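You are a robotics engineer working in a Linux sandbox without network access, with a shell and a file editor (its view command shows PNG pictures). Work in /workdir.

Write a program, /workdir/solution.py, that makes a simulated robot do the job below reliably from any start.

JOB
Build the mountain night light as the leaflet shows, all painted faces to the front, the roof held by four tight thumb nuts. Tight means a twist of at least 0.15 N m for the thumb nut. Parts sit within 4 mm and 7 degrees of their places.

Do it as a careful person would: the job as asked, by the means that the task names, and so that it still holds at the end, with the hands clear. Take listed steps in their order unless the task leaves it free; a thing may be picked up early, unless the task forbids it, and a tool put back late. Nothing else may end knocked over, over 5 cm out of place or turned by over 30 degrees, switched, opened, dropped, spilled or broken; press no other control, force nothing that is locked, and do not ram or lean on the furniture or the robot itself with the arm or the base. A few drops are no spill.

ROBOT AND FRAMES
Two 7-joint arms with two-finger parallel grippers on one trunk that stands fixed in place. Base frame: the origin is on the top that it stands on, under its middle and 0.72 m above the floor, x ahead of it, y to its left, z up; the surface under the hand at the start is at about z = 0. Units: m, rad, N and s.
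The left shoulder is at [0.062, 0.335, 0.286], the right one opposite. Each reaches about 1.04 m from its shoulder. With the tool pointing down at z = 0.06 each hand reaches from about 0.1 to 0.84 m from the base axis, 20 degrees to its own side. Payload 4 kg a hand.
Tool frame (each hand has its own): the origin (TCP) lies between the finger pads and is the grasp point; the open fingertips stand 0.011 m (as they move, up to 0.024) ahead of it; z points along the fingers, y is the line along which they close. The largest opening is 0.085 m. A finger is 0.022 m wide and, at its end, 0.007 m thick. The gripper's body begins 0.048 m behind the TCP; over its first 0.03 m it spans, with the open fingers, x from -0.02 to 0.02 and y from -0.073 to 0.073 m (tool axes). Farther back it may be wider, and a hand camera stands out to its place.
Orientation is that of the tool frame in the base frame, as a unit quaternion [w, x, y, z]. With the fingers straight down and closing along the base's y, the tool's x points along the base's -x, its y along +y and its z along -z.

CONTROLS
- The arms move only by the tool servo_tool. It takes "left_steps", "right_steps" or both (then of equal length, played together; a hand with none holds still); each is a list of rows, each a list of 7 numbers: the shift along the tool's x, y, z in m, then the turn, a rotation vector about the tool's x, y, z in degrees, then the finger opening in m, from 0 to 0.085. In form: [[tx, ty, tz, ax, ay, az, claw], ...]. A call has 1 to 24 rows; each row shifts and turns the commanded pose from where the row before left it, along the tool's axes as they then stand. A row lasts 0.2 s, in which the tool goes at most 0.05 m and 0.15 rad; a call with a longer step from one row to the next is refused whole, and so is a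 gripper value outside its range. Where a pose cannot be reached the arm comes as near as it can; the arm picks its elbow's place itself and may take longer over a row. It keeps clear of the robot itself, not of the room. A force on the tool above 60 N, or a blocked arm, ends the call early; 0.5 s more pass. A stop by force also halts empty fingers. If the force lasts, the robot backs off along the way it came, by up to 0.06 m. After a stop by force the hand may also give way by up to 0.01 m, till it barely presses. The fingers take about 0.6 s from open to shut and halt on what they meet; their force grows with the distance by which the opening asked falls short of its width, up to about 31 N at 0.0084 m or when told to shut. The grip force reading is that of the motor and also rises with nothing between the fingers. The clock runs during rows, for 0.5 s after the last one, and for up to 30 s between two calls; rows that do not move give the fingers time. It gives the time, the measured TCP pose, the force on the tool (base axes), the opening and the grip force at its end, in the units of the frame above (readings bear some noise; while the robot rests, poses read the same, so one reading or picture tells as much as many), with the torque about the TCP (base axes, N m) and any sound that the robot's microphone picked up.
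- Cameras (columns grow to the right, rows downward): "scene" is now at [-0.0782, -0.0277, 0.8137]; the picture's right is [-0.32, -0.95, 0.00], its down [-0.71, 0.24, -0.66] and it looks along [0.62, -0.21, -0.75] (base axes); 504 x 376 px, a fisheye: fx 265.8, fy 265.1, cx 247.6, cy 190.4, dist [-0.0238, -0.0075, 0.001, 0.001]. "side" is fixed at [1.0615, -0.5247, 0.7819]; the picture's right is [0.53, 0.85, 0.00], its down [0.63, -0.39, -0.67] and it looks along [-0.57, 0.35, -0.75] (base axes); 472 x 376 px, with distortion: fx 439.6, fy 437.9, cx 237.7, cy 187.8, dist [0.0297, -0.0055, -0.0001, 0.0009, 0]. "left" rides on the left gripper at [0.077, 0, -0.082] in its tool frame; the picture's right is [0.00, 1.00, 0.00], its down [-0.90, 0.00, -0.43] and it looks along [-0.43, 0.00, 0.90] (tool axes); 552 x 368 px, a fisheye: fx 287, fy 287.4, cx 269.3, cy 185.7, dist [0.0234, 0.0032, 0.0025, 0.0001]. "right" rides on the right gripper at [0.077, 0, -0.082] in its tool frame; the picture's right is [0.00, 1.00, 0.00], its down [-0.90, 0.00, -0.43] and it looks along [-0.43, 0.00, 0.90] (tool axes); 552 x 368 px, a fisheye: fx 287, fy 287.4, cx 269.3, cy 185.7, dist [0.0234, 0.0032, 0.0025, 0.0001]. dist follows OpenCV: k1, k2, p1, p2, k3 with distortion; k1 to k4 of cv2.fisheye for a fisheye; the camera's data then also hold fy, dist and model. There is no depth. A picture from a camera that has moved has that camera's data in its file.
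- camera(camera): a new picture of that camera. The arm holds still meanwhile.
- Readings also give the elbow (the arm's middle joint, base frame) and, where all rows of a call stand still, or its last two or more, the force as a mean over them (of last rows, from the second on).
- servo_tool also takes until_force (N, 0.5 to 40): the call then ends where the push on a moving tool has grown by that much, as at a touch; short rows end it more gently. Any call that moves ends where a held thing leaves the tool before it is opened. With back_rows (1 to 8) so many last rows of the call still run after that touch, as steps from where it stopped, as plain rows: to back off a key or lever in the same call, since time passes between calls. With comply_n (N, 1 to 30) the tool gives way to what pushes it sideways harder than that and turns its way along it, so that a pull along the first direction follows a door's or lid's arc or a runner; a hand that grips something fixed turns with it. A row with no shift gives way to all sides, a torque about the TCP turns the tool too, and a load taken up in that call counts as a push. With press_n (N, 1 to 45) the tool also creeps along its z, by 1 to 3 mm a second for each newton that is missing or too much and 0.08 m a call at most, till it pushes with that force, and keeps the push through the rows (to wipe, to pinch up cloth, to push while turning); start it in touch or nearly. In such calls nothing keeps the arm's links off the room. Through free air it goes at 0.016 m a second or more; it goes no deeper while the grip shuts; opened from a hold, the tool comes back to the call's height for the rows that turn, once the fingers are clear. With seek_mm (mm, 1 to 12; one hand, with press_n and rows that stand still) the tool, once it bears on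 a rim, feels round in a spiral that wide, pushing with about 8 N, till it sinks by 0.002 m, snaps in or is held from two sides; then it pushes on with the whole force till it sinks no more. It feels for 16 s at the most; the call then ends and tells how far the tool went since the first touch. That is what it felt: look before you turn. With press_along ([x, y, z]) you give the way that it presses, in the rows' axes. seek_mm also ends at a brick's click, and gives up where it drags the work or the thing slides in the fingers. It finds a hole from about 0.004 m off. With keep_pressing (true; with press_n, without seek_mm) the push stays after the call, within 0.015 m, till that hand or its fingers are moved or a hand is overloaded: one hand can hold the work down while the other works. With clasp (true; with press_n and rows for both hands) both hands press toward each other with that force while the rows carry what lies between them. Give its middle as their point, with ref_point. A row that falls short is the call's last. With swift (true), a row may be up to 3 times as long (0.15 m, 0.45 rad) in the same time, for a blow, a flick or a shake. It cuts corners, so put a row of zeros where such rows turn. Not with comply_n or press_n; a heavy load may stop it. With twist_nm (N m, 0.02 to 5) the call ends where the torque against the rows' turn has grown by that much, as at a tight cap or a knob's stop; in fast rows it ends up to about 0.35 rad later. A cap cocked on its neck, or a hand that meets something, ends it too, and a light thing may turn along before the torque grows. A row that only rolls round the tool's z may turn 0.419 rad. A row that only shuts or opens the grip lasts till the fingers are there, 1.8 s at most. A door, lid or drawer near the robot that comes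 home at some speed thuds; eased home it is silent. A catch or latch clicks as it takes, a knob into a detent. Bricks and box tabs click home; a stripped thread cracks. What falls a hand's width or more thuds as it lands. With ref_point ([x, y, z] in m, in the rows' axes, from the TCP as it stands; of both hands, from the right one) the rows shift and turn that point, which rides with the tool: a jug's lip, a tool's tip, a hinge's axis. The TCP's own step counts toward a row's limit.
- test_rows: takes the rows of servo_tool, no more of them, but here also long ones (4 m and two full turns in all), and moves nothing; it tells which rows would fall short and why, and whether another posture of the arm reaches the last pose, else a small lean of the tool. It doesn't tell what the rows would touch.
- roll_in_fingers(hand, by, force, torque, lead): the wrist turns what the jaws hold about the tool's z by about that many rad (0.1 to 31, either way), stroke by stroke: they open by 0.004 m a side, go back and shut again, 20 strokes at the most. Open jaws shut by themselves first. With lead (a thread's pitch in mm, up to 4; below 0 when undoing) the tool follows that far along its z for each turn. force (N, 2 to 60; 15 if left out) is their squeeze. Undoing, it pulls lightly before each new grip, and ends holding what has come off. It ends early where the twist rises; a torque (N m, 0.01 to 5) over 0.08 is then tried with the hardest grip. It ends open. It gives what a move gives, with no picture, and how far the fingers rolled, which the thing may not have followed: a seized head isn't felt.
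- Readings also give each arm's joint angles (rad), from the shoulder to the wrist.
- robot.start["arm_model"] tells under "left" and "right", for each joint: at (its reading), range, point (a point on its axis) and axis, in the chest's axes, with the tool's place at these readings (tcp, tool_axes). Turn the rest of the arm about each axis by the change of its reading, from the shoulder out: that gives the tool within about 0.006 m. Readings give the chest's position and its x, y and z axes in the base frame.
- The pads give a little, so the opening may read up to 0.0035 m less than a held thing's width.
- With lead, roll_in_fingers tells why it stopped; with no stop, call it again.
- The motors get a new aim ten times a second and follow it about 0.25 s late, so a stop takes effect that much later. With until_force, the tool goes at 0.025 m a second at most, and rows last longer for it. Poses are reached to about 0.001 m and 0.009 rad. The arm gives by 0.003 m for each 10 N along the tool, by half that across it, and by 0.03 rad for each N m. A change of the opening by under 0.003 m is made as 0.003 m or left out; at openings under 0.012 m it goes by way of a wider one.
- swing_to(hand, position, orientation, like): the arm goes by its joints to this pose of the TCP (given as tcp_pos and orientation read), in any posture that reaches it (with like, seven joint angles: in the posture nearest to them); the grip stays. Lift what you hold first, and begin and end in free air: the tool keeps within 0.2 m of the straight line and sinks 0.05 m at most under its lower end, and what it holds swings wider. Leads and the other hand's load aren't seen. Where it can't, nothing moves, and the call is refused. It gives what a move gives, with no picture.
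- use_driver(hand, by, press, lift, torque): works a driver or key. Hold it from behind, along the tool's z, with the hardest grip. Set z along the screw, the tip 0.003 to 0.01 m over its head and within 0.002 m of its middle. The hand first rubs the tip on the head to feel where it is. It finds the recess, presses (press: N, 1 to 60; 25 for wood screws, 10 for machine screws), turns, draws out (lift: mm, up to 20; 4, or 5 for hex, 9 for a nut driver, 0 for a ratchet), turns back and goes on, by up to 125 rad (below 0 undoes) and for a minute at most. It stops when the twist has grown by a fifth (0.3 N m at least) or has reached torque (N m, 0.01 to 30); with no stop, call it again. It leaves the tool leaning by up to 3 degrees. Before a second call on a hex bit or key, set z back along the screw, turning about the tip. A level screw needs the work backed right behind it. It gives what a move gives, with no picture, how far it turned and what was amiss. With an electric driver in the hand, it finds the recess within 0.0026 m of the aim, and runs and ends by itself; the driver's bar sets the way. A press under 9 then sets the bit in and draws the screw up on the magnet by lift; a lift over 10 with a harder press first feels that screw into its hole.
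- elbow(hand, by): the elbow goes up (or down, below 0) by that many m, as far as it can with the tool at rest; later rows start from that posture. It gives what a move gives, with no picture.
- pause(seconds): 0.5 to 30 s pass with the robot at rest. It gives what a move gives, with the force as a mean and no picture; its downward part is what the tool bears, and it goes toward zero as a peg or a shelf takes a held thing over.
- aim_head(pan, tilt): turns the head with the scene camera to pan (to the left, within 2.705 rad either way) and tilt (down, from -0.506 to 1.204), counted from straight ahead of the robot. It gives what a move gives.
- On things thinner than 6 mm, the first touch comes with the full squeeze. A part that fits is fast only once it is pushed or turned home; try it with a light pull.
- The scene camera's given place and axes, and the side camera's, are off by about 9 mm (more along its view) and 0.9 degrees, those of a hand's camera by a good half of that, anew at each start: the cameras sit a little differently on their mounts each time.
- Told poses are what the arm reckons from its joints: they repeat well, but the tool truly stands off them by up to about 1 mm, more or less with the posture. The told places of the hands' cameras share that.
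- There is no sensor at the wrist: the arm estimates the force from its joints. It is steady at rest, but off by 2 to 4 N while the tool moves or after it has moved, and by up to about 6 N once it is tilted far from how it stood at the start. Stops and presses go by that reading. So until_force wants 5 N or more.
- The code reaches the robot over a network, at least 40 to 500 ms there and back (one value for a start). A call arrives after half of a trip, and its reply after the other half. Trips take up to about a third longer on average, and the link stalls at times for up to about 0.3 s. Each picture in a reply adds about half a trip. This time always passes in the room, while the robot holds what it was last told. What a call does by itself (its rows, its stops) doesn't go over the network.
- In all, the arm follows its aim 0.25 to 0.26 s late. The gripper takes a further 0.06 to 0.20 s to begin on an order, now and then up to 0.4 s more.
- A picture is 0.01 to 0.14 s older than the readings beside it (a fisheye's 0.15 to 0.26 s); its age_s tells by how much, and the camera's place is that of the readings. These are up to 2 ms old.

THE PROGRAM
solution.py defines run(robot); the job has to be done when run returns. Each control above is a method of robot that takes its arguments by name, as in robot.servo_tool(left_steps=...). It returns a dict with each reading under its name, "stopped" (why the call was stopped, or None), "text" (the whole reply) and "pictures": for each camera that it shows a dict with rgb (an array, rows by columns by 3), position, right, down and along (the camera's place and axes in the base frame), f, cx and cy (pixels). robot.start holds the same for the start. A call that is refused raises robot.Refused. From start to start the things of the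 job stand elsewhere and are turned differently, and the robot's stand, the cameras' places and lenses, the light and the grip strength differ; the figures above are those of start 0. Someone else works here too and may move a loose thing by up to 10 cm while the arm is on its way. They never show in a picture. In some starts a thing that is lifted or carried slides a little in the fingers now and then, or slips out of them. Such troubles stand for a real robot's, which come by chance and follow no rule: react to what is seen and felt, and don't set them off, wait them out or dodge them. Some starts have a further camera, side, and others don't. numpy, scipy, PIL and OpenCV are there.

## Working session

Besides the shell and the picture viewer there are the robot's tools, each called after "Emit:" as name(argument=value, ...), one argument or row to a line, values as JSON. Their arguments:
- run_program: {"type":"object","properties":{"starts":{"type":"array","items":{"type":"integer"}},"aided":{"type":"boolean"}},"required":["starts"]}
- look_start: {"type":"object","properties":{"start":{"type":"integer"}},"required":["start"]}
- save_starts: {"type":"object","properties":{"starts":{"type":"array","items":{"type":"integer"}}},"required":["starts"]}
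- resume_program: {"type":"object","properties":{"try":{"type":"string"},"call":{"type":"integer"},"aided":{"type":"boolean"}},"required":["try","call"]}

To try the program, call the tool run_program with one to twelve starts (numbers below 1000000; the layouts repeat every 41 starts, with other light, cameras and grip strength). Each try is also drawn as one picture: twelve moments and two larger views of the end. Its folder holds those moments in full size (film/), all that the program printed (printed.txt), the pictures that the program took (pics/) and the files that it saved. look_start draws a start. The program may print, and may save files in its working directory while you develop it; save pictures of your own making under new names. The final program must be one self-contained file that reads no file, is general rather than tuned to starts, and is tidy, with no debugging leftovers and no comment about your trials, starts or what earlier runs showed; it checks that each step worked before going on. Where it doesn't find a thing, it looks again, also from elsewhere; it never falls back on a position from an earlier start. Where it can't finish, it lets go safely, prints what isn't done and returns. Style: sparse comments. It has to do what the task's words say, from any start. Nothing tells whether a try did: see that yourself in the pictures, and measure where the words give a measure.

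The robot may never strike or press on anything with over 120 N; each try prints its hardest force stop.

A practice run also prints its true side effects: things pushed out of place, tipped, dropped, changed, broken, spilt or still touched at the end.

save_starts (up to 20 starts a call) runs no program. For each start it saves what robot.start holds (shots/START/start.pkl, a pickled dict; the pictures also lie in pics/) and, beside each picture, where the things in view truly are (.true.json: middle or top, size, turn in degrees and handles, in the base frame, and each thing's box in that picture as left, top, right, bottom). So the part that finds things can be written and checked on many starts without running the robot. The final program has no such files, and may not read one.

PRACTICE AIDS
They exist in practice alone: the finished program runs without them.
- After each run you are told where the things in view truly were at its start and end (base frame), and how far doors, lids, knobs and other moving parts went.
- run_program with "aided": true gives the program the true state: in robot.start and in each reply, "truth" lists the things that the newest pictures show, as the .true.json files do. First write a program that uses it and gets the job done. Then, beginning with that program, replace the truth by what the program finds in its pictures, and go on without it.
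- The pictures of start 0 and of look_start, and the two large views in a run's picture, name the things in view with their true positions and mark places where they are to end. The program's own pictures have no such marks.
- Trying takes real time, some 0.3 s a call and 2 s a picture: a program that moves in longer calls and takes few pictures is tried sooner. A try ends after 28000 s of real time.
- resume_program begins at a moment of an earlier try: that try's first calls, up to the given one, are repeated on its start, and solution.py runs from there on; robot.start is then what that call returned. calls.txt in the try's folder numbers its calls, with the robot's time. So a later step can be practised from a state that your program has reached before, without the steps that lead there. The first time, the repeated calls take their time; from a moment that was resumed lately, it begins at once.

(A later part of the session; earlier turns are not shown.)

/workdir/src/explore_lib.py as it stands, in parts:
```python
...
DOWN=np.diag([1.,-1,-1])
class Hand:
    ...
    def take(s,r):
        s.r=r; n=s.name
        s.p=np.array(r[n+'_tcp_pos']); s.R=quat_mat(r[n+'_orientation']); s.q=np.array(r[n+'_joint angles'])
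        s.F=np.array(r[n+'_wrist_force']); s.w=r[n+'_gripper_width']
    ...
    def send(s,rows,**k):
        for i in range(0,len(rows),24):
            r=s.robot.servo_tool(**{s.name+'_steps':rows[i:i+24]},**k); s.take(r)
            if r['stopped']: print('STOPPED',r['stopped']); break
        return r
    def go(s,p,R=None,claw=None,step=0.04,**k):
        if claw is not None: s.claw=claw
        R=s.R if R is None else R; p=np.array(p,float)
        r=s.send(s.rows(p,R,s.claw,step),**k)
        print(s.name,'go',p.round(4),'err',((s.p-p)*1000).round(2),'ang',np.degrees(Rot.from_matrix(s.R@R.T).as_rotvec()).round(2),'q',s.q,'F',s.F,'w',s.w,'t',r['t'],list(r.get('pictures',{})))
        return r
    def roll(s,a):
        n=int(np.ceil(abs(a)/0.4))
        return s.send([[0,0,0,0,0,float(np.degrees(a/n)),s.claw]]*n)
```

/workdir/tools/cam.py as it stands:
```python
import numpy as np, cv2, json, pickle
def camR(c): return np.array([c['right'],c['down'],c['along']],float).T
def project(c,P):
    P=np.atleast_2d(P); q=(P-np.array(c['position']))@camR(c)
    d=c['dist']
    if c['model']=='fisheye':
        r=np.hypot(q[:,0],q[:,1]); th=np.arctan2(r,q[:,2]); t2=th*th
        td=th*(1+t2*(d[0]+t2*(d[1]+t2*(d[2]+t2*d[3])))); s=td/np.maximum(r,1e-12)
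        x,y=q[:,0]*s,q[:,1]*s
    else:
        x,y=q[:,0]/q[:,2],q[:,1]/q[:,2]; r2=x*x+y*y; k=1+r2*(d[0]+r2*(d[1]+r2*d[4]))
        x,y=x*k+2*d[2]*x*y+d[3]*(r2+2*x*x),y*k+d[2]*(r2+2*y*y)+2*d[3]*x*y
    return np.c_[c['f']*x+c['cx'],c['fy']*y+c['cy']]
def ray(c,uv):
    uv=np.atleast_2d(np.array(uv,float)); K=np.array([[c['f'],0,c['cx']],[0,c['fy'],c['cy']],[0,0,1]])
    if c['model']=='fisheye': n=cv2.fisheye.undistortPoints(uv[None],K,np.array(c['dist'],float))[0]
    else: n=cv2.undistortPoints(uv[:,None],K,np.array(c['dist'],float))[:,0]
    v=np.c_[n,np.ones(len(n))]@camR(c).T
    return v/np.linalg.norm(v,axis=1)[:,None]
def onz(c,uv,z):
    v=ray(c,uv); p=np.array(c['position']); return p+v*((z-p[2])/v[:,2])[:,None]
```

```bash
cd /workdir; ls runs/003_start0 runs/003_start0/pics | head -90; head -c 5000 runs/003_start0/printed.txt; head -8 runs/003_start0/calls.txt | cut -c1-300
```

```text
runs/003_start0:
calls.txt
film
film.png
pics
printed.txt
shots.pkl
solution.py

runs/003_start0/pics:
000_left.json
000_left.png
000_right.json
000_right.png
000_scene.json
000_scene.png
000_side.json
000_side.png
008_right.json
008_right.png
010_right.json
010_right.png
012_right.json
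012_right.png
014_right.json
014_right.png
017_right.json
017_right.png
019_right.json
019_right.png
021_right.json
021_right.png
024_right.json
024_right.png
026_right.json
026_right.png
028_right.json
028_right.png
030_right.json
030_right.png
033_right.json
033_right.png
038_right.json
038_right.png
040_right.json
040_right.png
042_right.json
042_right.png
045_right.json
045_right.png
047_right.json
047_right.png
049_right.json
049_right.png
053_right.json
053_right.png
055_right.json
055_right.png
058_right.json
058_right.png
060_right.json
060_right.png
064_right.json
064_right.png
066_right.json
066_right.png
069_right.json
069_right.png
071_right.json
071_right.png
/workdir/runs/003_start0 True
{'name': 'night light base', 'centre': [0.512, -0.171, 0.079], 'size': [0.18, 0.14, 0.142], 'yaw': 3.0, 'tilt': 0, 'foot_top_z': [0.008, 0.15]}
left go [0.35 0.4  0.42] err [0.5 0.5 0.8] ang [-0.11 -0.23  0.  ] q [-1.6    0.325 -1.792  1.504  0.314  1.7    2.981] F [ 0.6 -1.7 -0.3] w 0.0851 t 4.4 []
right go [ 0.5191 -0.3208  0.3   ] err [0.13 0.33 0.  ] ang [-0.23  0.11  0.  ] q [ 0.695  0.527  1.115  1.443 -0.468  1.461 -2.724] F [-0.4 -0.4  0.8] w 0.0851 t 5.4 []
t: 5.4
left_tcp_pos: [0.35, 0.3996, 0.4203]
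left_orientation: [0.0, 0.0, 1.0, 0.0]
left_wrist_force: [0.2, -1.4, 0.1]
left_torque: [0.24, 0.02, -0.09]
left_gripper_width: 0.0851
left_grasp_force: 0.1
left_joint angles: [-1.595, 0.319, -1.787, 1.506, 0.314, 1.7, 2.979]
left_elbow: [0.0439, 0.456, 0.6871]
right_tcp_pos: [0.5192, -0.3205, 0.3]
right_orientation: [-0.001, 0.0, 1.0, -0.002]
right_wrist_force: [-0.4, -0.4, 0.8]
right_torque: [0.22, -0.02, -0.14]
right_gripper_width: 0.0851
right_grasp_force: 0.0
right_joint angles: [0.695, 0.527, 1.115, 1.443, -0.468, 1.461, -2.724]
right_elbow: [0.232, -0.1979, 0.6471]
right joints allow a turn about the tool's z of: [0.873, -6.283]
chest position: [-0.0001, -0.0001, 0.2857]
chest axes: [[1.0, 0.0, 0.0], [0.0, 1.0, 0.0], [0.0, 0.0, 1.0]]
head pan, tilt: [-0.326, 0.853]
[-0.068  0.375 -0.129  1.419  0.052  1.351 -1.628]
right go [ 0.512 -0.171  0.33 ] err [1.  0.6 1.3] ang [ 0.09  0.31 -0.24] q [-0.04   0.422 -0.251  1.314 -0.244  1.424 -1.536] F [-0.5 -0.9 -0.5] w 0.0851 t 8.6 []
right go [0.3599 0.1411 0.2631] err [ 1.48 -0.91  1.22] ang [ 0.38 -0.25 -0.18] q [ 0.651  0.494 -0.318  1.435 -0.124  1.    -2.244] F [-1.  -2.  -1.4] w 0.0851 t 11.7 []
right go [0.4581 0.1601 0.2631] err [-1.23  0.94 -0.38] ang [-0.21 -0.08 -0.06] q [ 0.606  0.696 -0.305  1.082 -0.082  1.185 -2.18 ] F [ 0.4 -1.3  0.2] w 0.0851 t 13.8 []
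right go [0.5563 0.179  0.2631] err [-0.05  0.79 -1.08] ang [-0.31  0.13  0.14] q [ 0.609  0.981 -0.26   0.501 -0.073  1.499 -2.117] F [-1.2 -1.6 -1. ] w 0.0851 t 15.1 []
right go [0.6546 0.198  0.2631] err [-66.27 -13.46  -0.88] ang [ 0.53  0.07 -0.04] q [ 0.639  1.187 -0.234  0.038 -0.086  1.747 -2.11 ] F [ 0.  -2.6  0.9] w 0.0851 t 16.5 []
right go [0.6622 0.1583 0.1999] err [-59.92  19.13  47.4 ] ang [ 0.33 -0.52 -0.06] q [ 0.621  1.211 -0.211  0.03  -0.101  1.733 -2.084] F [ 0.6 -2.5 -0.3] w 0.0851 t 17.9 []
right go [0.564  0.1393 0.1999] err [-0.21  0.58  0.9 ] ang [ 0.21 -0.1  -0.15] q [ 0.52   0.916 -0.251  0.84  -0.11   1.243 -2.014] F [-0.6 -1.1 -0.6] w 0.0851 t 19.9 []
right go [0.4658 0.1204 0.1999] err [ 1.81 -0.67 -0.9 ] ang [ 0.11 -0.05 -0.07] q [ 0.536  0.693 -0.269  1.3   -0.145  0.993 -2.042] F [-0.3 -0.2 -0.3] w 0.0851 t 21.9 []
right go [0.3676 0.1014 0.1999] err [-0.77  0.27  1.4 ] ang [-0.15  0.17 -0.02] q [ 0.6    0.51  -0.283  1.625 -0.182  0.829 -2.108] F [-0.4 -1.8  0.2] w 0.0851 t 23.3 []
right go [0.3757 0.0591 0.1325] err [ 0.56  0.01 -0.8 ] ang [ 0.01  0.19 -0.02] q [ 0.478  0.579 -0.333  1.792 -0.188  0.625 -1.981] F [ 0.3 -0.8  0.4] w 0.0851 t 24.7 []
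right go [0.474  0.078  0.1325] err [-0.76  0.36  1.1 ] ang [0.11 0.1  0.05] q [ 0.45   0.731 -0.281  1.468 -0.164  0.819 -1.923] F [ 0.2 -2.3  0.2] w 0.0851 t 26.7 []
right go [0.5722 0.097  0.1325] err [ 0.03  0.11 -0.5 ] ang [-0.29 -0.03  0.11] q [ 0.45   0.93  -0.23   1.037 -0.143  1.063 -1.892] F [ 1.4 -1.8  0.8] w 0.0851 t 27.9 []
right go [0.6704 0.1159 0.1325] err [-0.69  0.16  0.  ] ang [ 0.14 -0.24  0.15] q [ 0.48   1.281 -0.185  0.243 -0.143  1.504 -1.899] F [ 0.1 -3.  -1.5] w 0.0851 t 29.5 []
right go [ 0.6548 -0.0141  0.3   ] err [-0.37 -0.3   0.  ] ang [ 0.1  -0.23 -0.04] q [ 0.29   0.946 -0.206  0.449 -0.169  1.674 -1.806] F [ 0.4 -2.3  0.8] w 0.0851 t 31.4 []
right go [ 0.512 -0.171  0.28 ] err [ 0.2 -0.1  1.4] ang [-0.12  0.34  0.05] q [ 0.047  0.476 -0.464  1.374  0.211  1.346 -0.468] F [ 0.6 -0.7  1.8] w 0.0851 t 34.2 []
right go [ 0.512 -0.171  0.28 ] err [0.6 0.8 0. ] ang [-0.01  0.23 -0.06] q [ 0.049  0.476 -0.463  1.375  0.211  1.342 -0.469] F [ 0.1 -0.3  1.8] w 0.0851 t 35.0 []
right go [ 0.482  -0.1724  0.18  ] err [-0.23  0.41  0.1 ] ang [ 0.23 -0.22  0.05] q [ 0.042  0.506 -0.461  1.684  0.258  1.005 -0.545] F [-0.2 -3.3  0.3] w 0.0851 t 36.3 []
right go [ 0.2723 -0.1823  0.2   ] err [-0.27 -0.09  0.1 ] ang [-0.11 -0.35  0.05] q [ 0.058  0.052 -0.567  2.203  0.042  0.892 -0.606] F [1.3 0.4 0.2] w 0.0851 t 38.1 []
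right go [ 0.7141 -0.2115  0.2   ] err [ 0.47 -0.98 -3.6 ] ang [-0.01  0.34  0.05] q [ 0.082  1.019 -0.365  0.599  0.307  1.562 -0.237] F [ 0.7 -1.4  0. ] w 0.0851 t 41.4 []
right go [ 0.709  -0.1016  0.18  ] err [ 0.55 -0.95  1.1 ] ang [-0.23  0.22 -0.06] q [ 0.278  1.122 -0.332  0.41   0.3    1.634 -0.363] F [ 0.2 -2.5 -1. ] w 0.0851 t 42.6 []
right go [ 0.5167 -0.2709  0.18  ] err [-0.11  1.79 -2.7 ] ang [ 0.01 -0.23 -0.06] q [-0.154  0.527 -0.426  1.651  0.248  1.012 -0.307] F [ 0.8 -1.   1. ] w 0.0851 t 45.6 []
right go [ 0.512 -0.171  0.251 4.4 s servo_tool
2 5.4 s servo_tool
3 7.1 s servo_tool
4 8.6 s servo_tool
5 11.7 s servo_tool
6 11.8 s camera
7 13.8 s servo_tool
8 13.8 s camera
```

```bash
cd /workdir; python3 - <<'E'
from PIL import Image
import glob
fs=sorted(glob.glob('runs/003_start0/pics/0[0-9][0-9]_right.png'))[1:]
def sheet(fs,n,out,s=1,rot=0):
    W=Image.new('RGB',(int(n*552*s),int(((len(fs)+n-1)//n)*368*s)))
    for i,f in enumerate(fs):
        im=Image.open(f).rotate(rot); im=im.resize((int(552*s),int(368*s)),Image.LANCZOS); W.paste(im,(int((i%n)*552*s),int((i//n)*368*s)))
    W.save(out)
sheet(fs[:12],3,'view/a.png',1,180)
sheet(fs[12:24],3,'view/b.png')
E
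```

```text
(no output)
```

View /workdir/view/a.png

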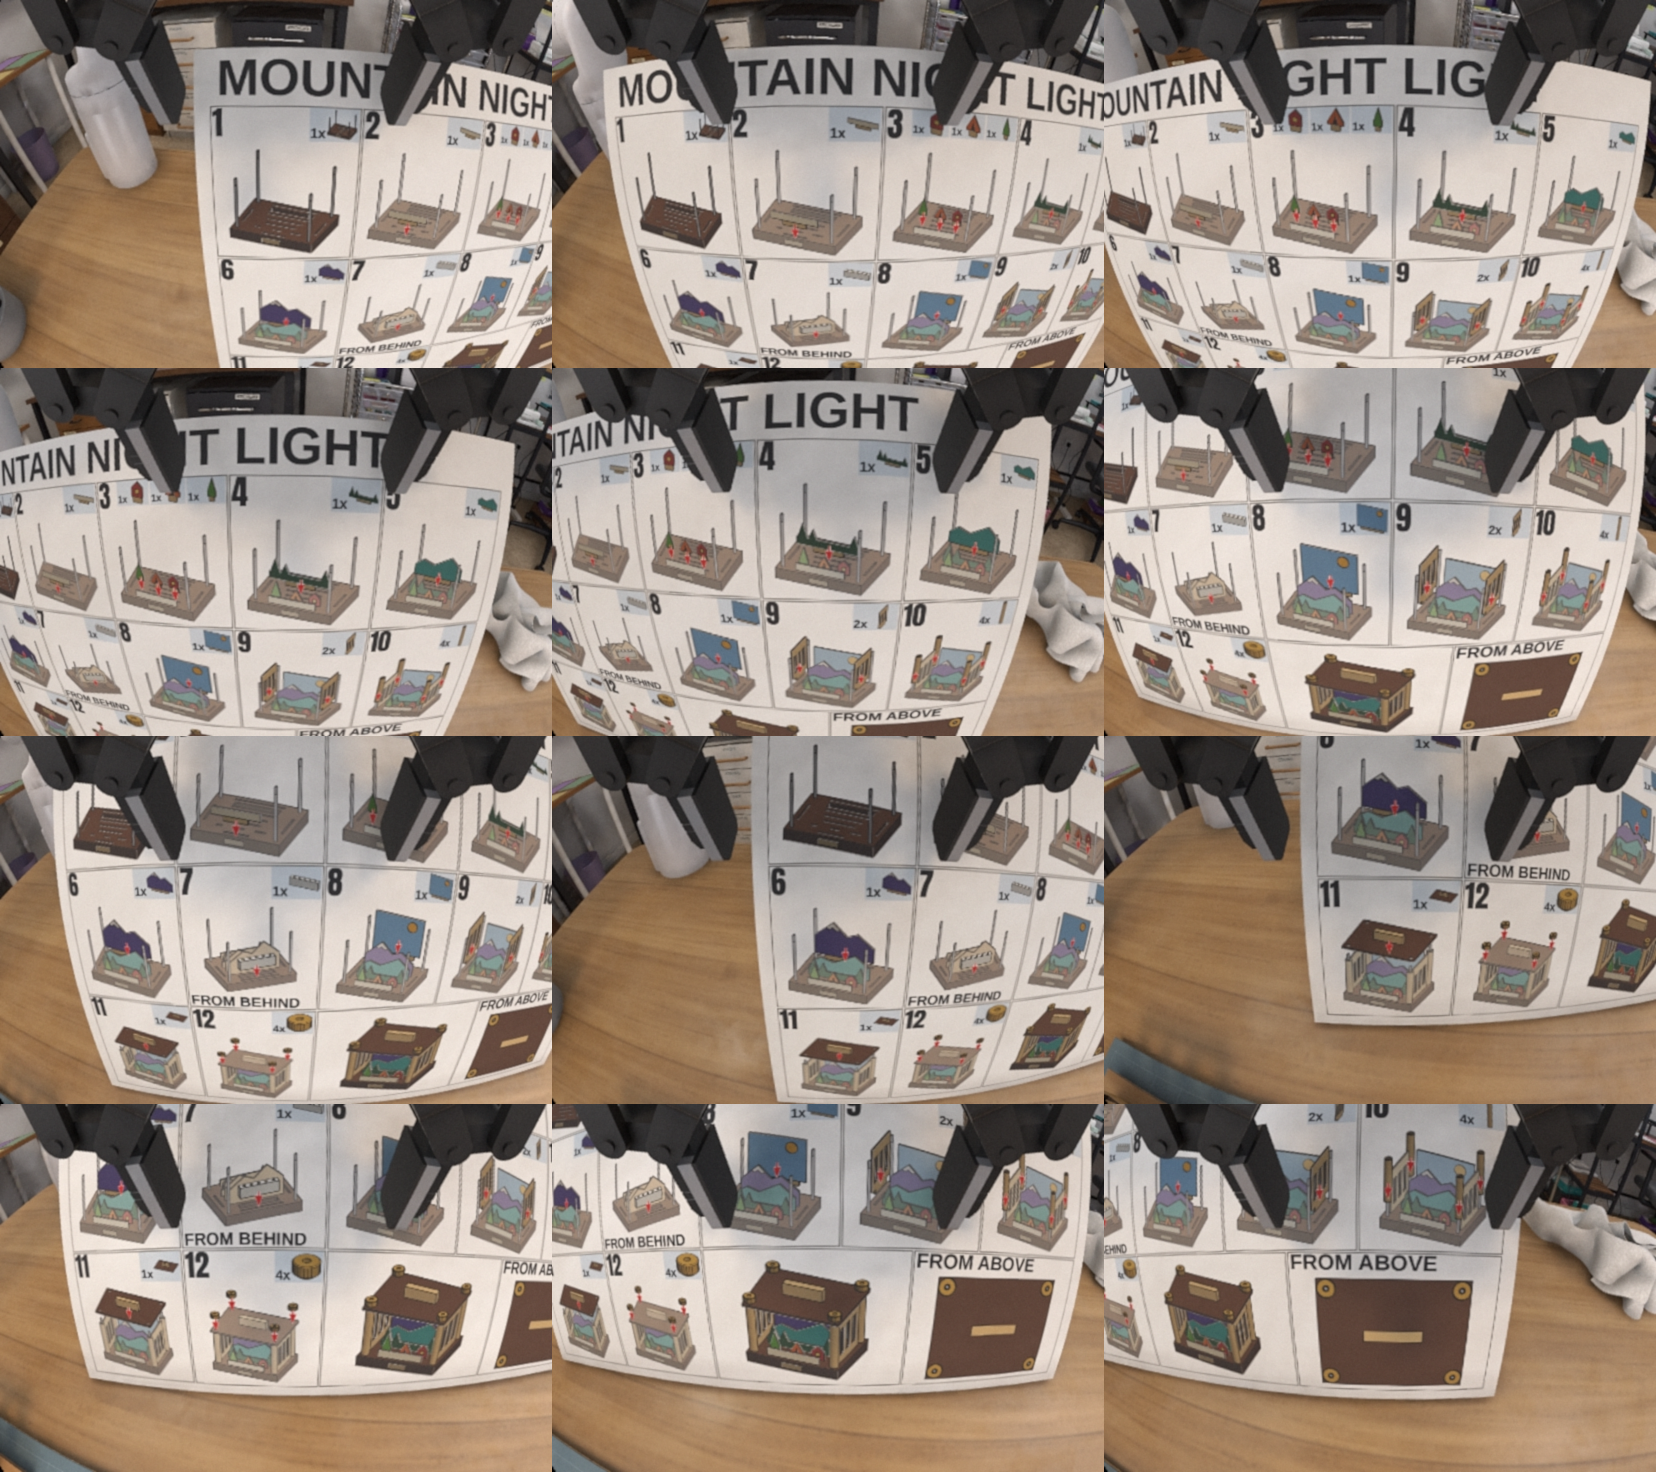

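View /workdir/view/b.png

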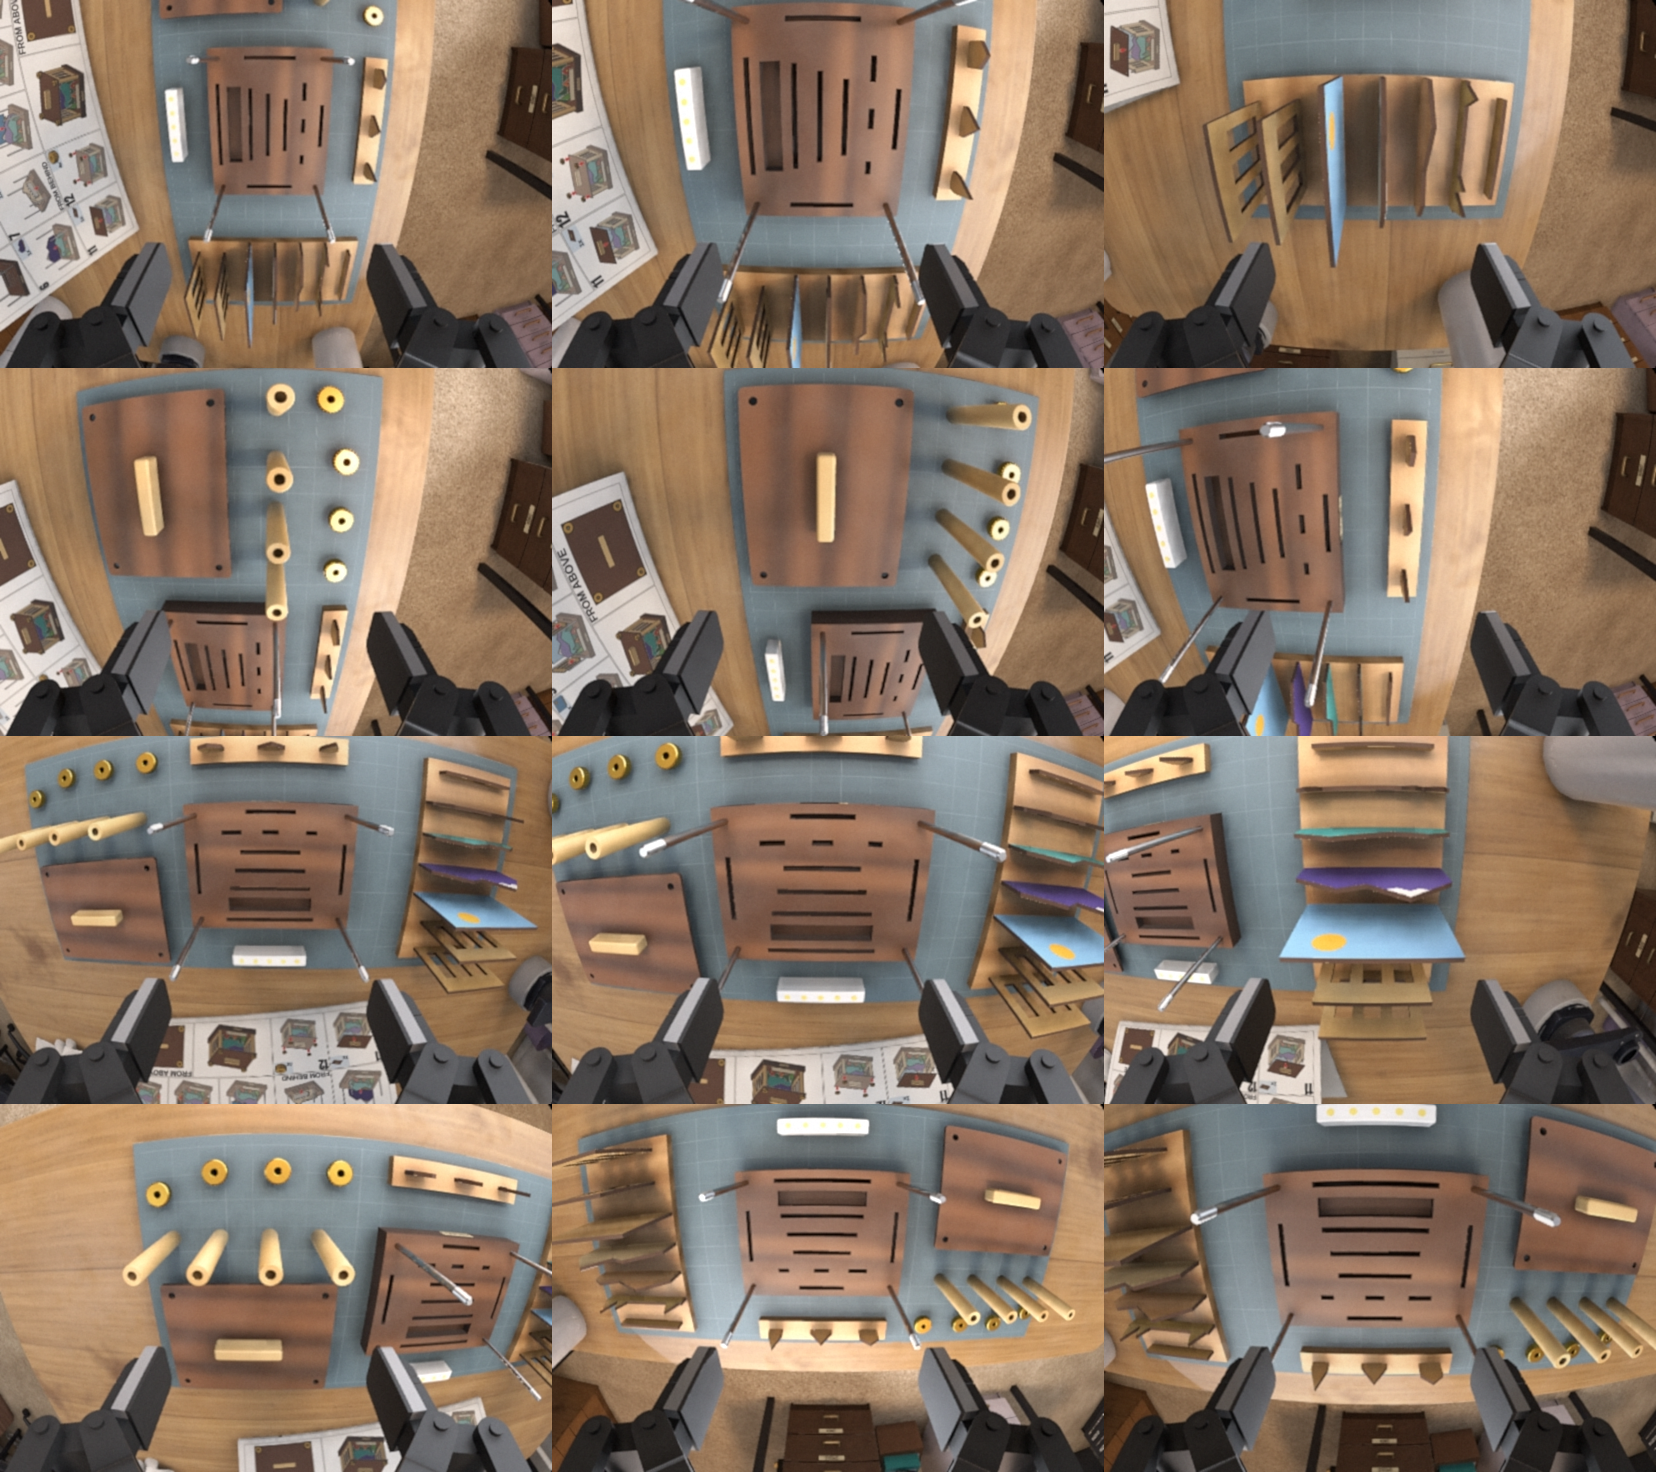

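```bash
cd /workdir; python3 - <<'E'
from PIL import Image
import glob
fs=sorted(glob.glob('runs/003_start0/pics/0[0-9][0-9]_right.png'))[1:]
im=[Image.open(f).rotate(180) for f in fs]
crops=[(1,(185,105,335,255)),(2,(145,105,295,255)),(9,(180,0,330,150)),(6,(180,130,330,280)),(5,(285,130,435,280)),(11,(255,0,405,150)),(10,(170,140,330,290)),(9,(185,140,335,290))]
W=Image.new('RGB',(4*500,2*500))
for i,(k,b) in enumerate(crops): W.paste(im[k].crop(b).resize((500,500),Image.LANCZOS),((i%4)*500,(i//4)*500))
W.save('view/a.png')
E
```

```text
(no output)
```

View /workdir/view/a.png

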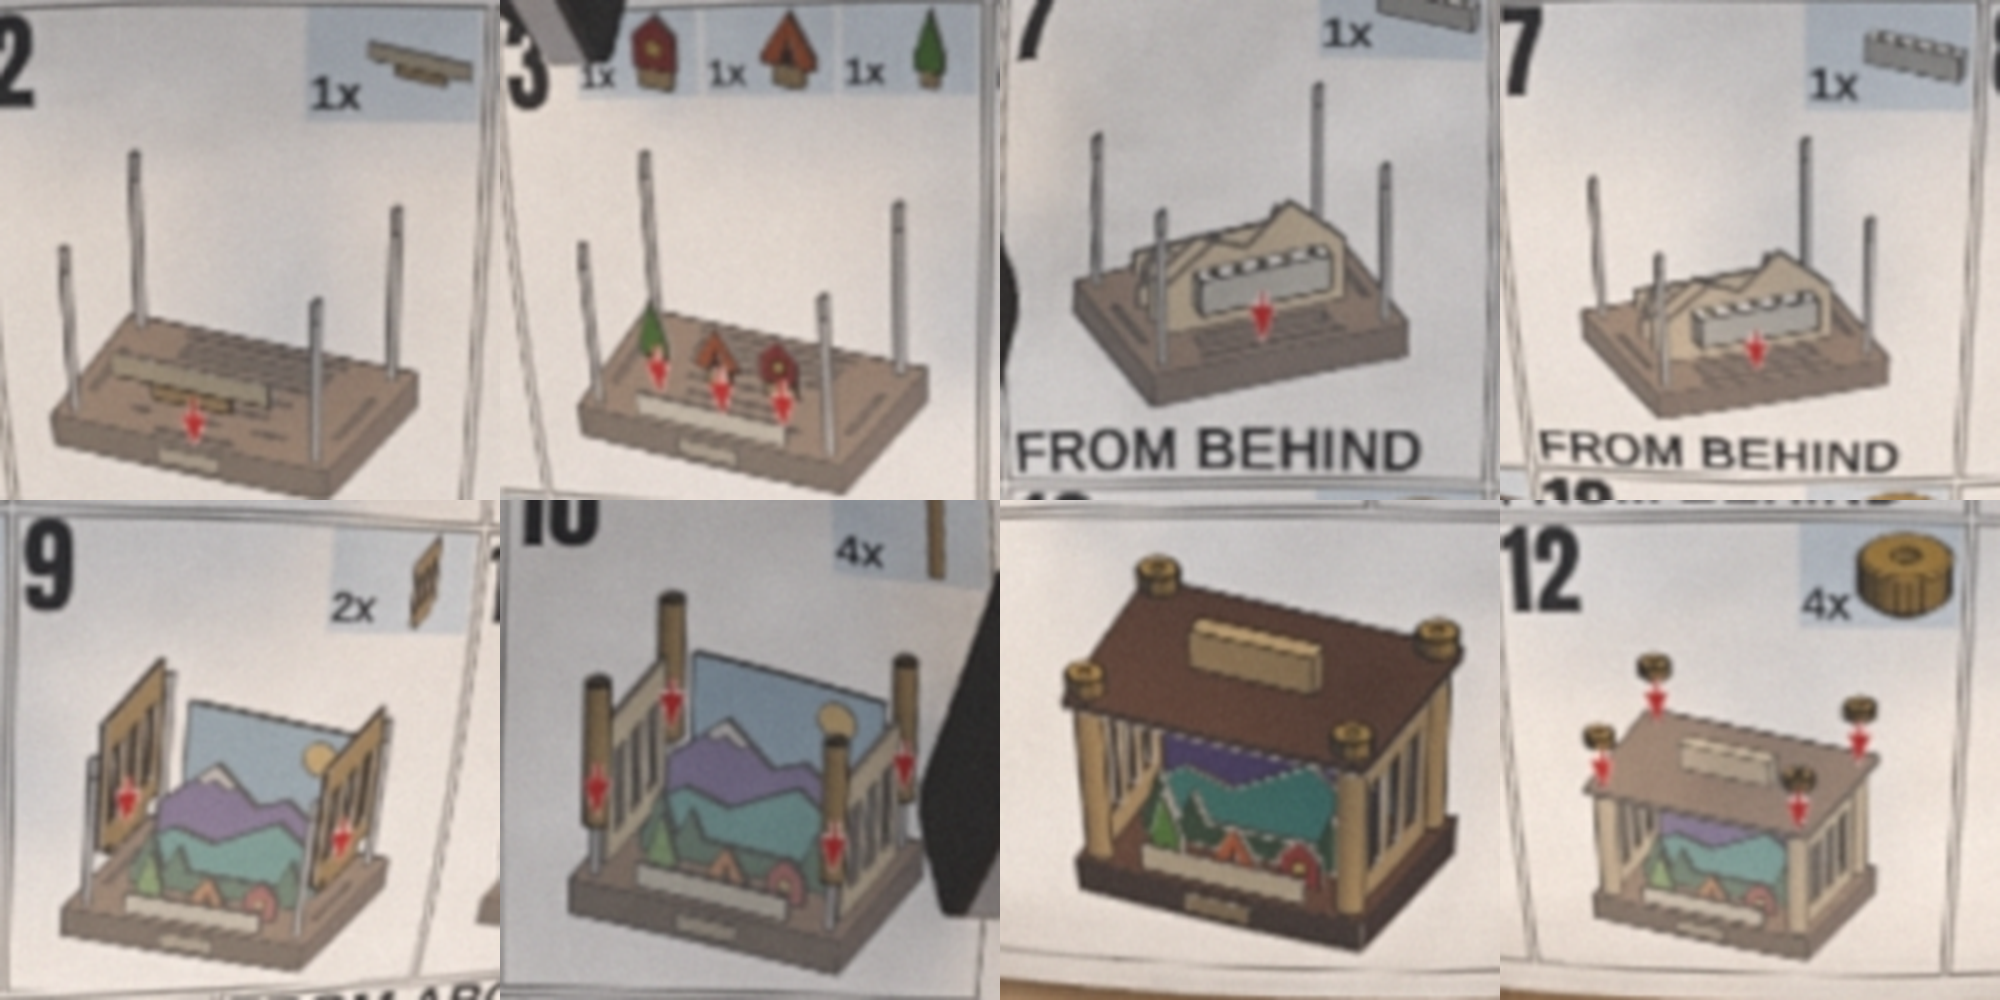

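```bash
cd /workdir; cat >> tools/cam.py <<'E'
def rz(a): return np.array([[np.cos(a),-np.sin(a),0],[np.sin(a),np.cos(a),0],[0,0,1.]])
def ortho(c,o,ex,ey,xr,yr,res):
    xs=np.arange(xr[0],xr[1],res); ys=np.arange(yr[1],yr[0],-res); X,Y=np.meshgrid(xs,ys)
    uv=project(c,np.array(o)+X.reshape(-1,1)*ex+Y.reshape(-1,1)*ey).astype(np.float32)
    return cv2.remap(c['rgb'],uv[:,0].reshape(X.shape),uv[:,1].reshape(X.shape),cv2.INTER_CUBIC)
def grid(im,xr,yr,res,step=0.01):
    im=im.copy(); o=im.copy()
    for x in np.arange(np.ceil(xr[0]/step-1e-6)*step,xr[1],step):
        u=int(round((x-xr[0])/res)); cv2.line(o,(u,0),(u,im.shape[0]),(0,255,255),1); cv2.putText(im,'%d'%round(x*1000),(u+2,12),0,0.4,(255,255,0),1)
    for y in np.arange(np.ceil(yr[0]/step-1e-6)*step,yr[1],step):
        v=int(round((yr[1]-y)/res)); cv2.line(o,(0,v),(im.shape[1],v),(0,255,255),1); cv2.putText(im,'%d'%round(y*1000),(2,v-2),0,0.4,(255,255,0),1)
    return cv2.addWeighted(im,0.8,o,0.2,0)
def save(n,im): cv2.imwrite(n,im[...,::-1])
E
python3 - <<'E'
import sys; sys.path.insert(0,'tools')
from cam import *
S=pickle.load(open('runs/003_start0/shots.pkl','rb'))
RK=rz(np.radians(2.7)); o=np.array([0.512,-0.171,0.030])
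xr,yr=(-0.1,0.1),(-0.08,0.08)
ims=[grid(ortho(S[i][1]['pictures']['right'],o,RK[:,0],RK[:,1],xr,yr,0.0002),xr,yr,0.0002) for i in (13,19,23,17)]
save('view/a.png',np.vstack([np.hstack(ims[:2]),np.hstack(ims[2:])]))
r=S[13][1]; print({k:v for k,v in r.items() if k not in('pictures','truth','text')}); print({k:v for k,v in r['pictures']['right'].items() if k!='rgb'})
E
```

```text
{'stopped': None, 'taken': ''}
{'position': array([ 0.5573, -0.1693,  0.2615]), 'right': array([ 0.0462, -0.9989, -0.004 ]), 'down': array([-0.9041, -0.0435,  0.4251]), 'along': array([-0.4248, -0.016 , -0.9051]), 'f': 287.0, 'cx': 269.3, 'cy': 185.7, 'fy': 287.4, 'dist': array([0.0234, 0.0032, 0.0025, 0.0001]), 'model': 'fisheye', 'age_s': 0.238}
```

View /workdir/view/a.png

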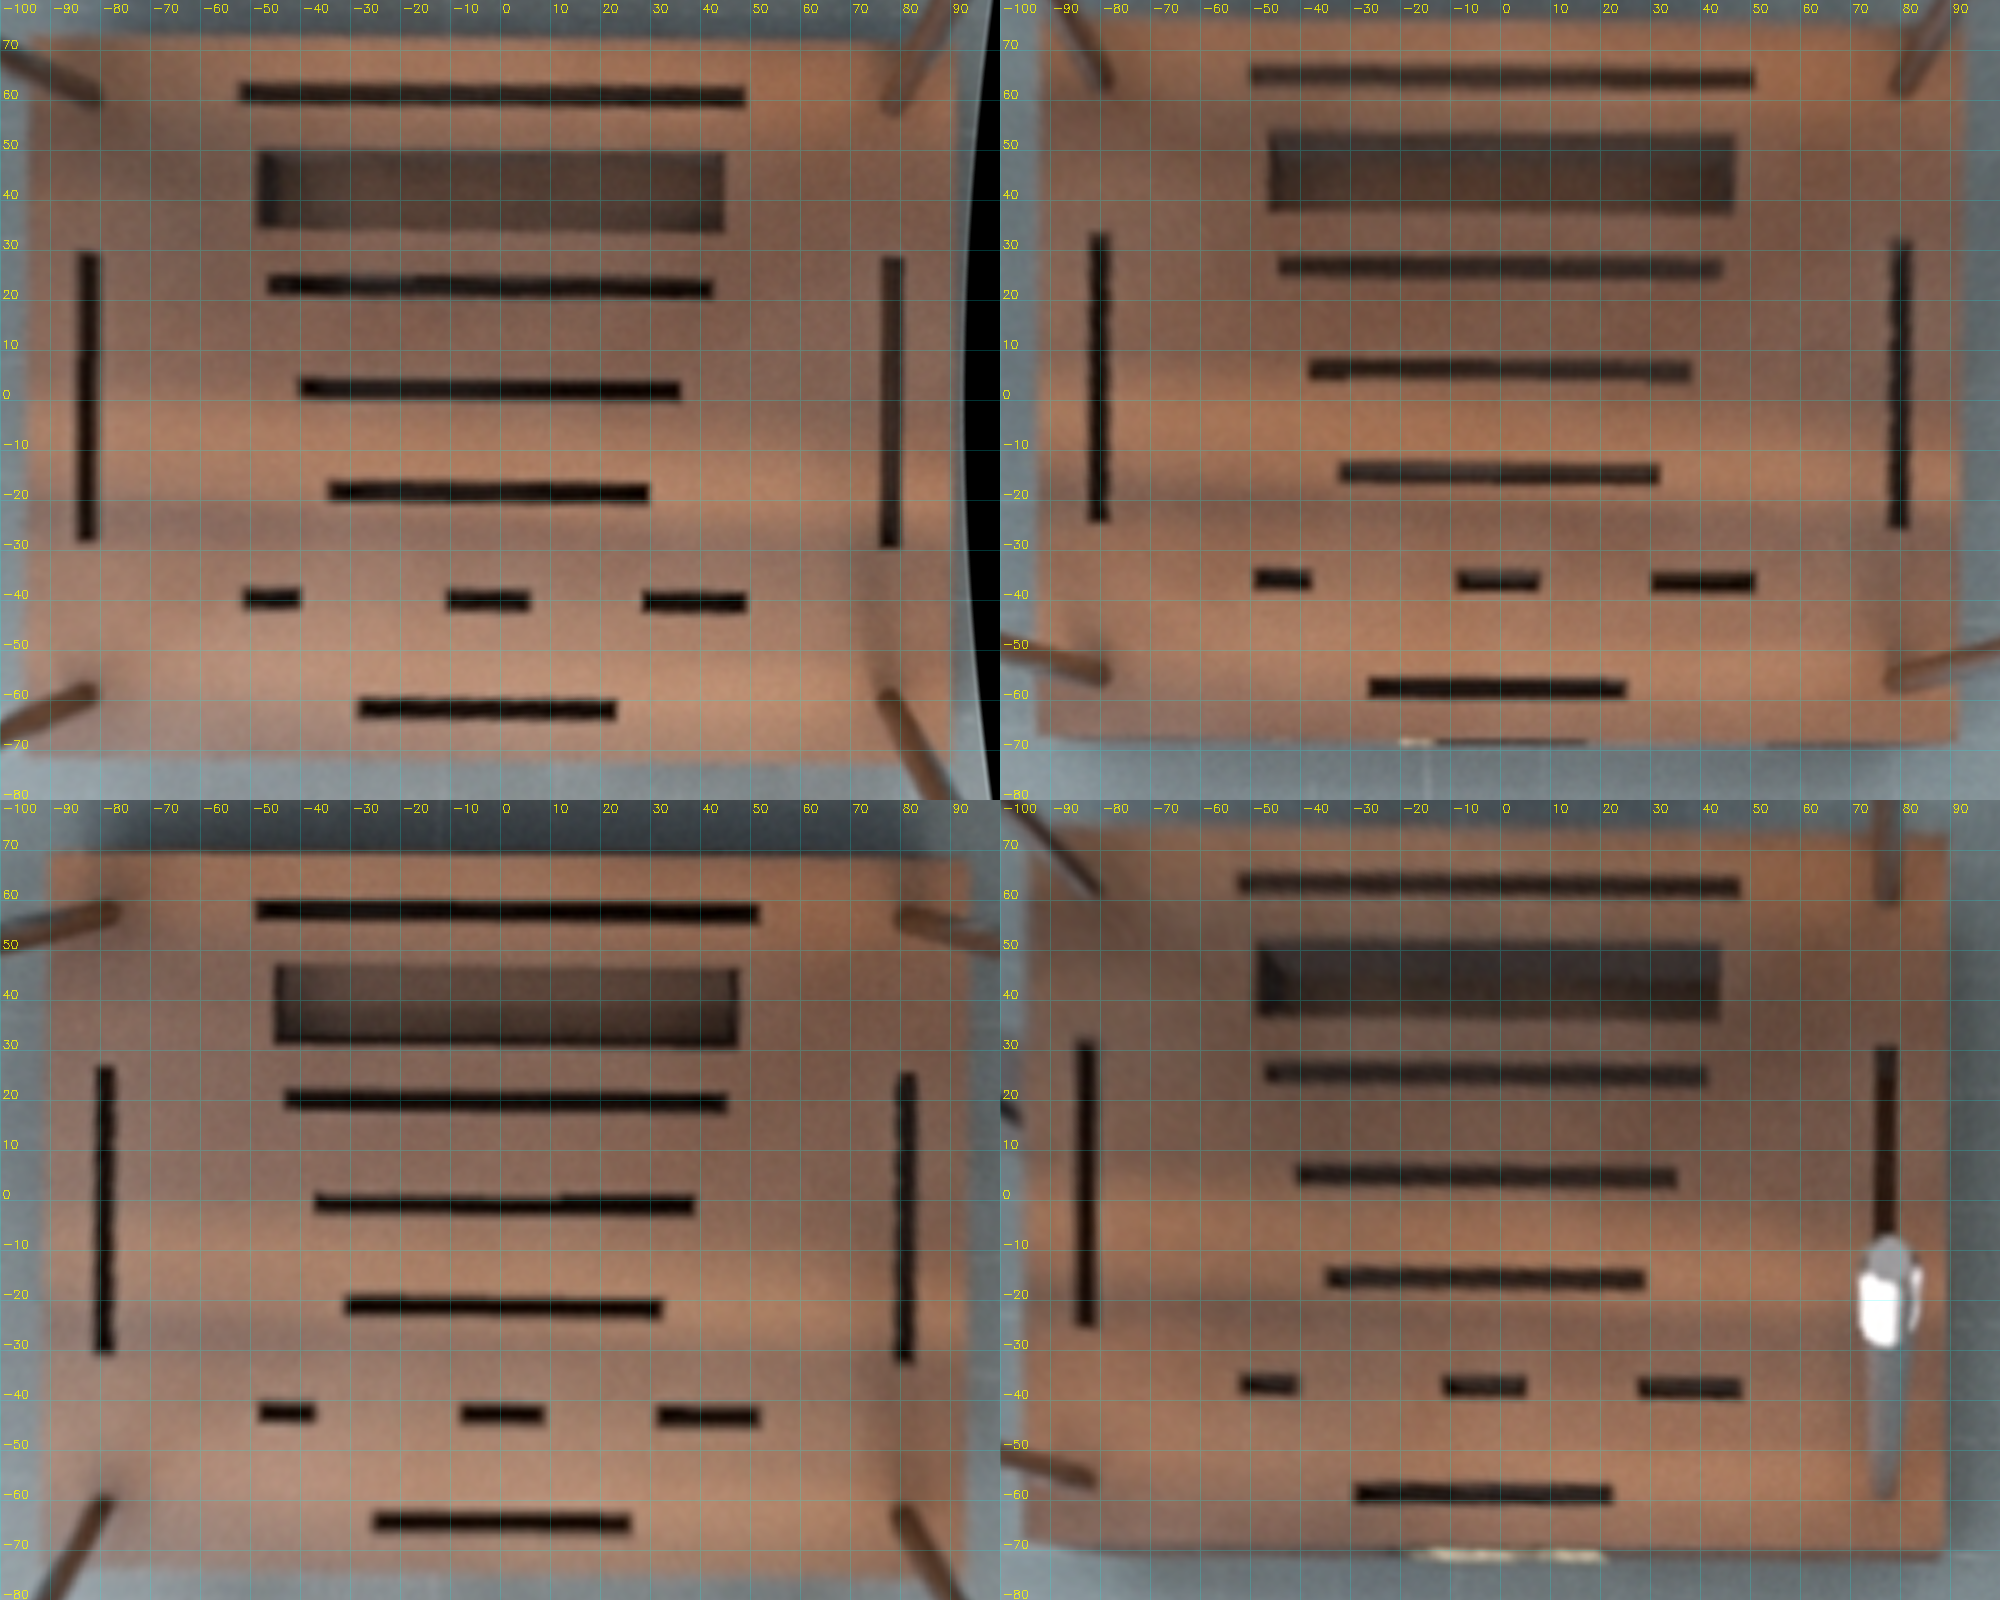

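```bash
cd /workdir; cat src/explore_lib.py > solution.py; cat >> solution.py <<'E'
def run(robot):
    RK=rz(np.radians(2.7)); oK=np.array([0.512,-0.171,0])
    W=lambda *p:oK+RK@np.array(p,float)
    H=Hand(robot,'right'); L=Hand(robot,'left')
    shots=[]
    def snap(tag,cam='right'):
        q=robot.pause(seconds=0.5); H.take(q); L.take(q); q.pop('truth',None)
        r=robot.camera(camera=cam); shots.append((tag,r['pictures'][cam],q)); return r
    L.go([0.42,0.25,0.42])
    H.go([0.45,-0.2,0.36])
    H.roll(np.sign(H.q[6])*np.pi); print(H.q)
    L.roll(np.sign(L.q[6])*np.pi/2); print(L.q)
    al=np.array([0,-np.cos(0.2),-np.sin(0.2)]); ri=np.array([1.,0,0]); dn=np.cross(al,ri)
    z=0.9026*al-0.4304*dn; x=-0.4304*al-0.9026*dn; Rt=Rot.from_matrix(np.array([x,np.cross(z,x),z]).T).as_matrix()
    print(Rt)
    H.go([0.45,-0.15,0.36],DOWN)
    c=np.array([0.46,0.07,0.45])
    L.go(c-Rt@np.array([0.077,0,-0.082]),Rt)
    for yaw in (0,90,-90):
        H.go([0.45,-0.15,0.36],DOWN)
        for claw in (0.085,0.02,0.0):
            H.go([0.45,-0.15,0.36],rz(np.radians(yaw))@DOWN,claw); H.send([[0,0,0,0,0,0,claw]]*4)
            snap('hand%d_%g'%(yaw,claw),'left')
            if yaw==0: snap('own%g'%claw)
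    H.go([0.45,-0.15,0.30],DOWN,0.03)
    def log(tag):
        print(tag,(H.p*1000).round(1),np.degrees(Rot.from_matrix(H.R@DOWN.T).as_rotvec()).round(2),H.q,H.F,H.r['t'])
    log('start')
    for i in range(3): H.take(robot.pause(seconds=0.5)); log('pause')
    for i in range(4): H.send([[0,0,0,0,0,0,0.03]]); log('zero')
    for i in range(6): H.send([[0.0003,0,0,0,0,0,0.03]]); log('x+.3')
    for i in range(6): H.send([[-0.0003,0,0,0,0,0,0.03]]); log('x-.3')
    for i in range(6): H.send([[0,0.001,0,0,0,0,0.03]]); log('y+1')
    for i in range(6): H.send([[0,-0.001,0,0,0,0,0.03]]); log('y-1')
    for i in range(6): H.send([[0,0,0.005,0,0,0,0.03]]); log('z+5')
    for i in range(3): H.send([[0,0,-0.002,0,0,0,0.03]]*5); log('z-10')
    for i in range(3): H.send([[0,0,0.002,0,0,0,0.03]]*5,until_force=6); log('z+10 uf')
    for i in range(6): H.go([0.45,-0.15,0.30],DOWN); H.take(robot.pause(seconds=0.5)); log('goto')
    print(H.r['text'])
    print(robot.test_rows(right_steps=[[0.6,0,0,0,0,0,0.03]]))
    pickle.dump(shots,open('shots.pkl','wb'))
E
```

```text
(no output)
```

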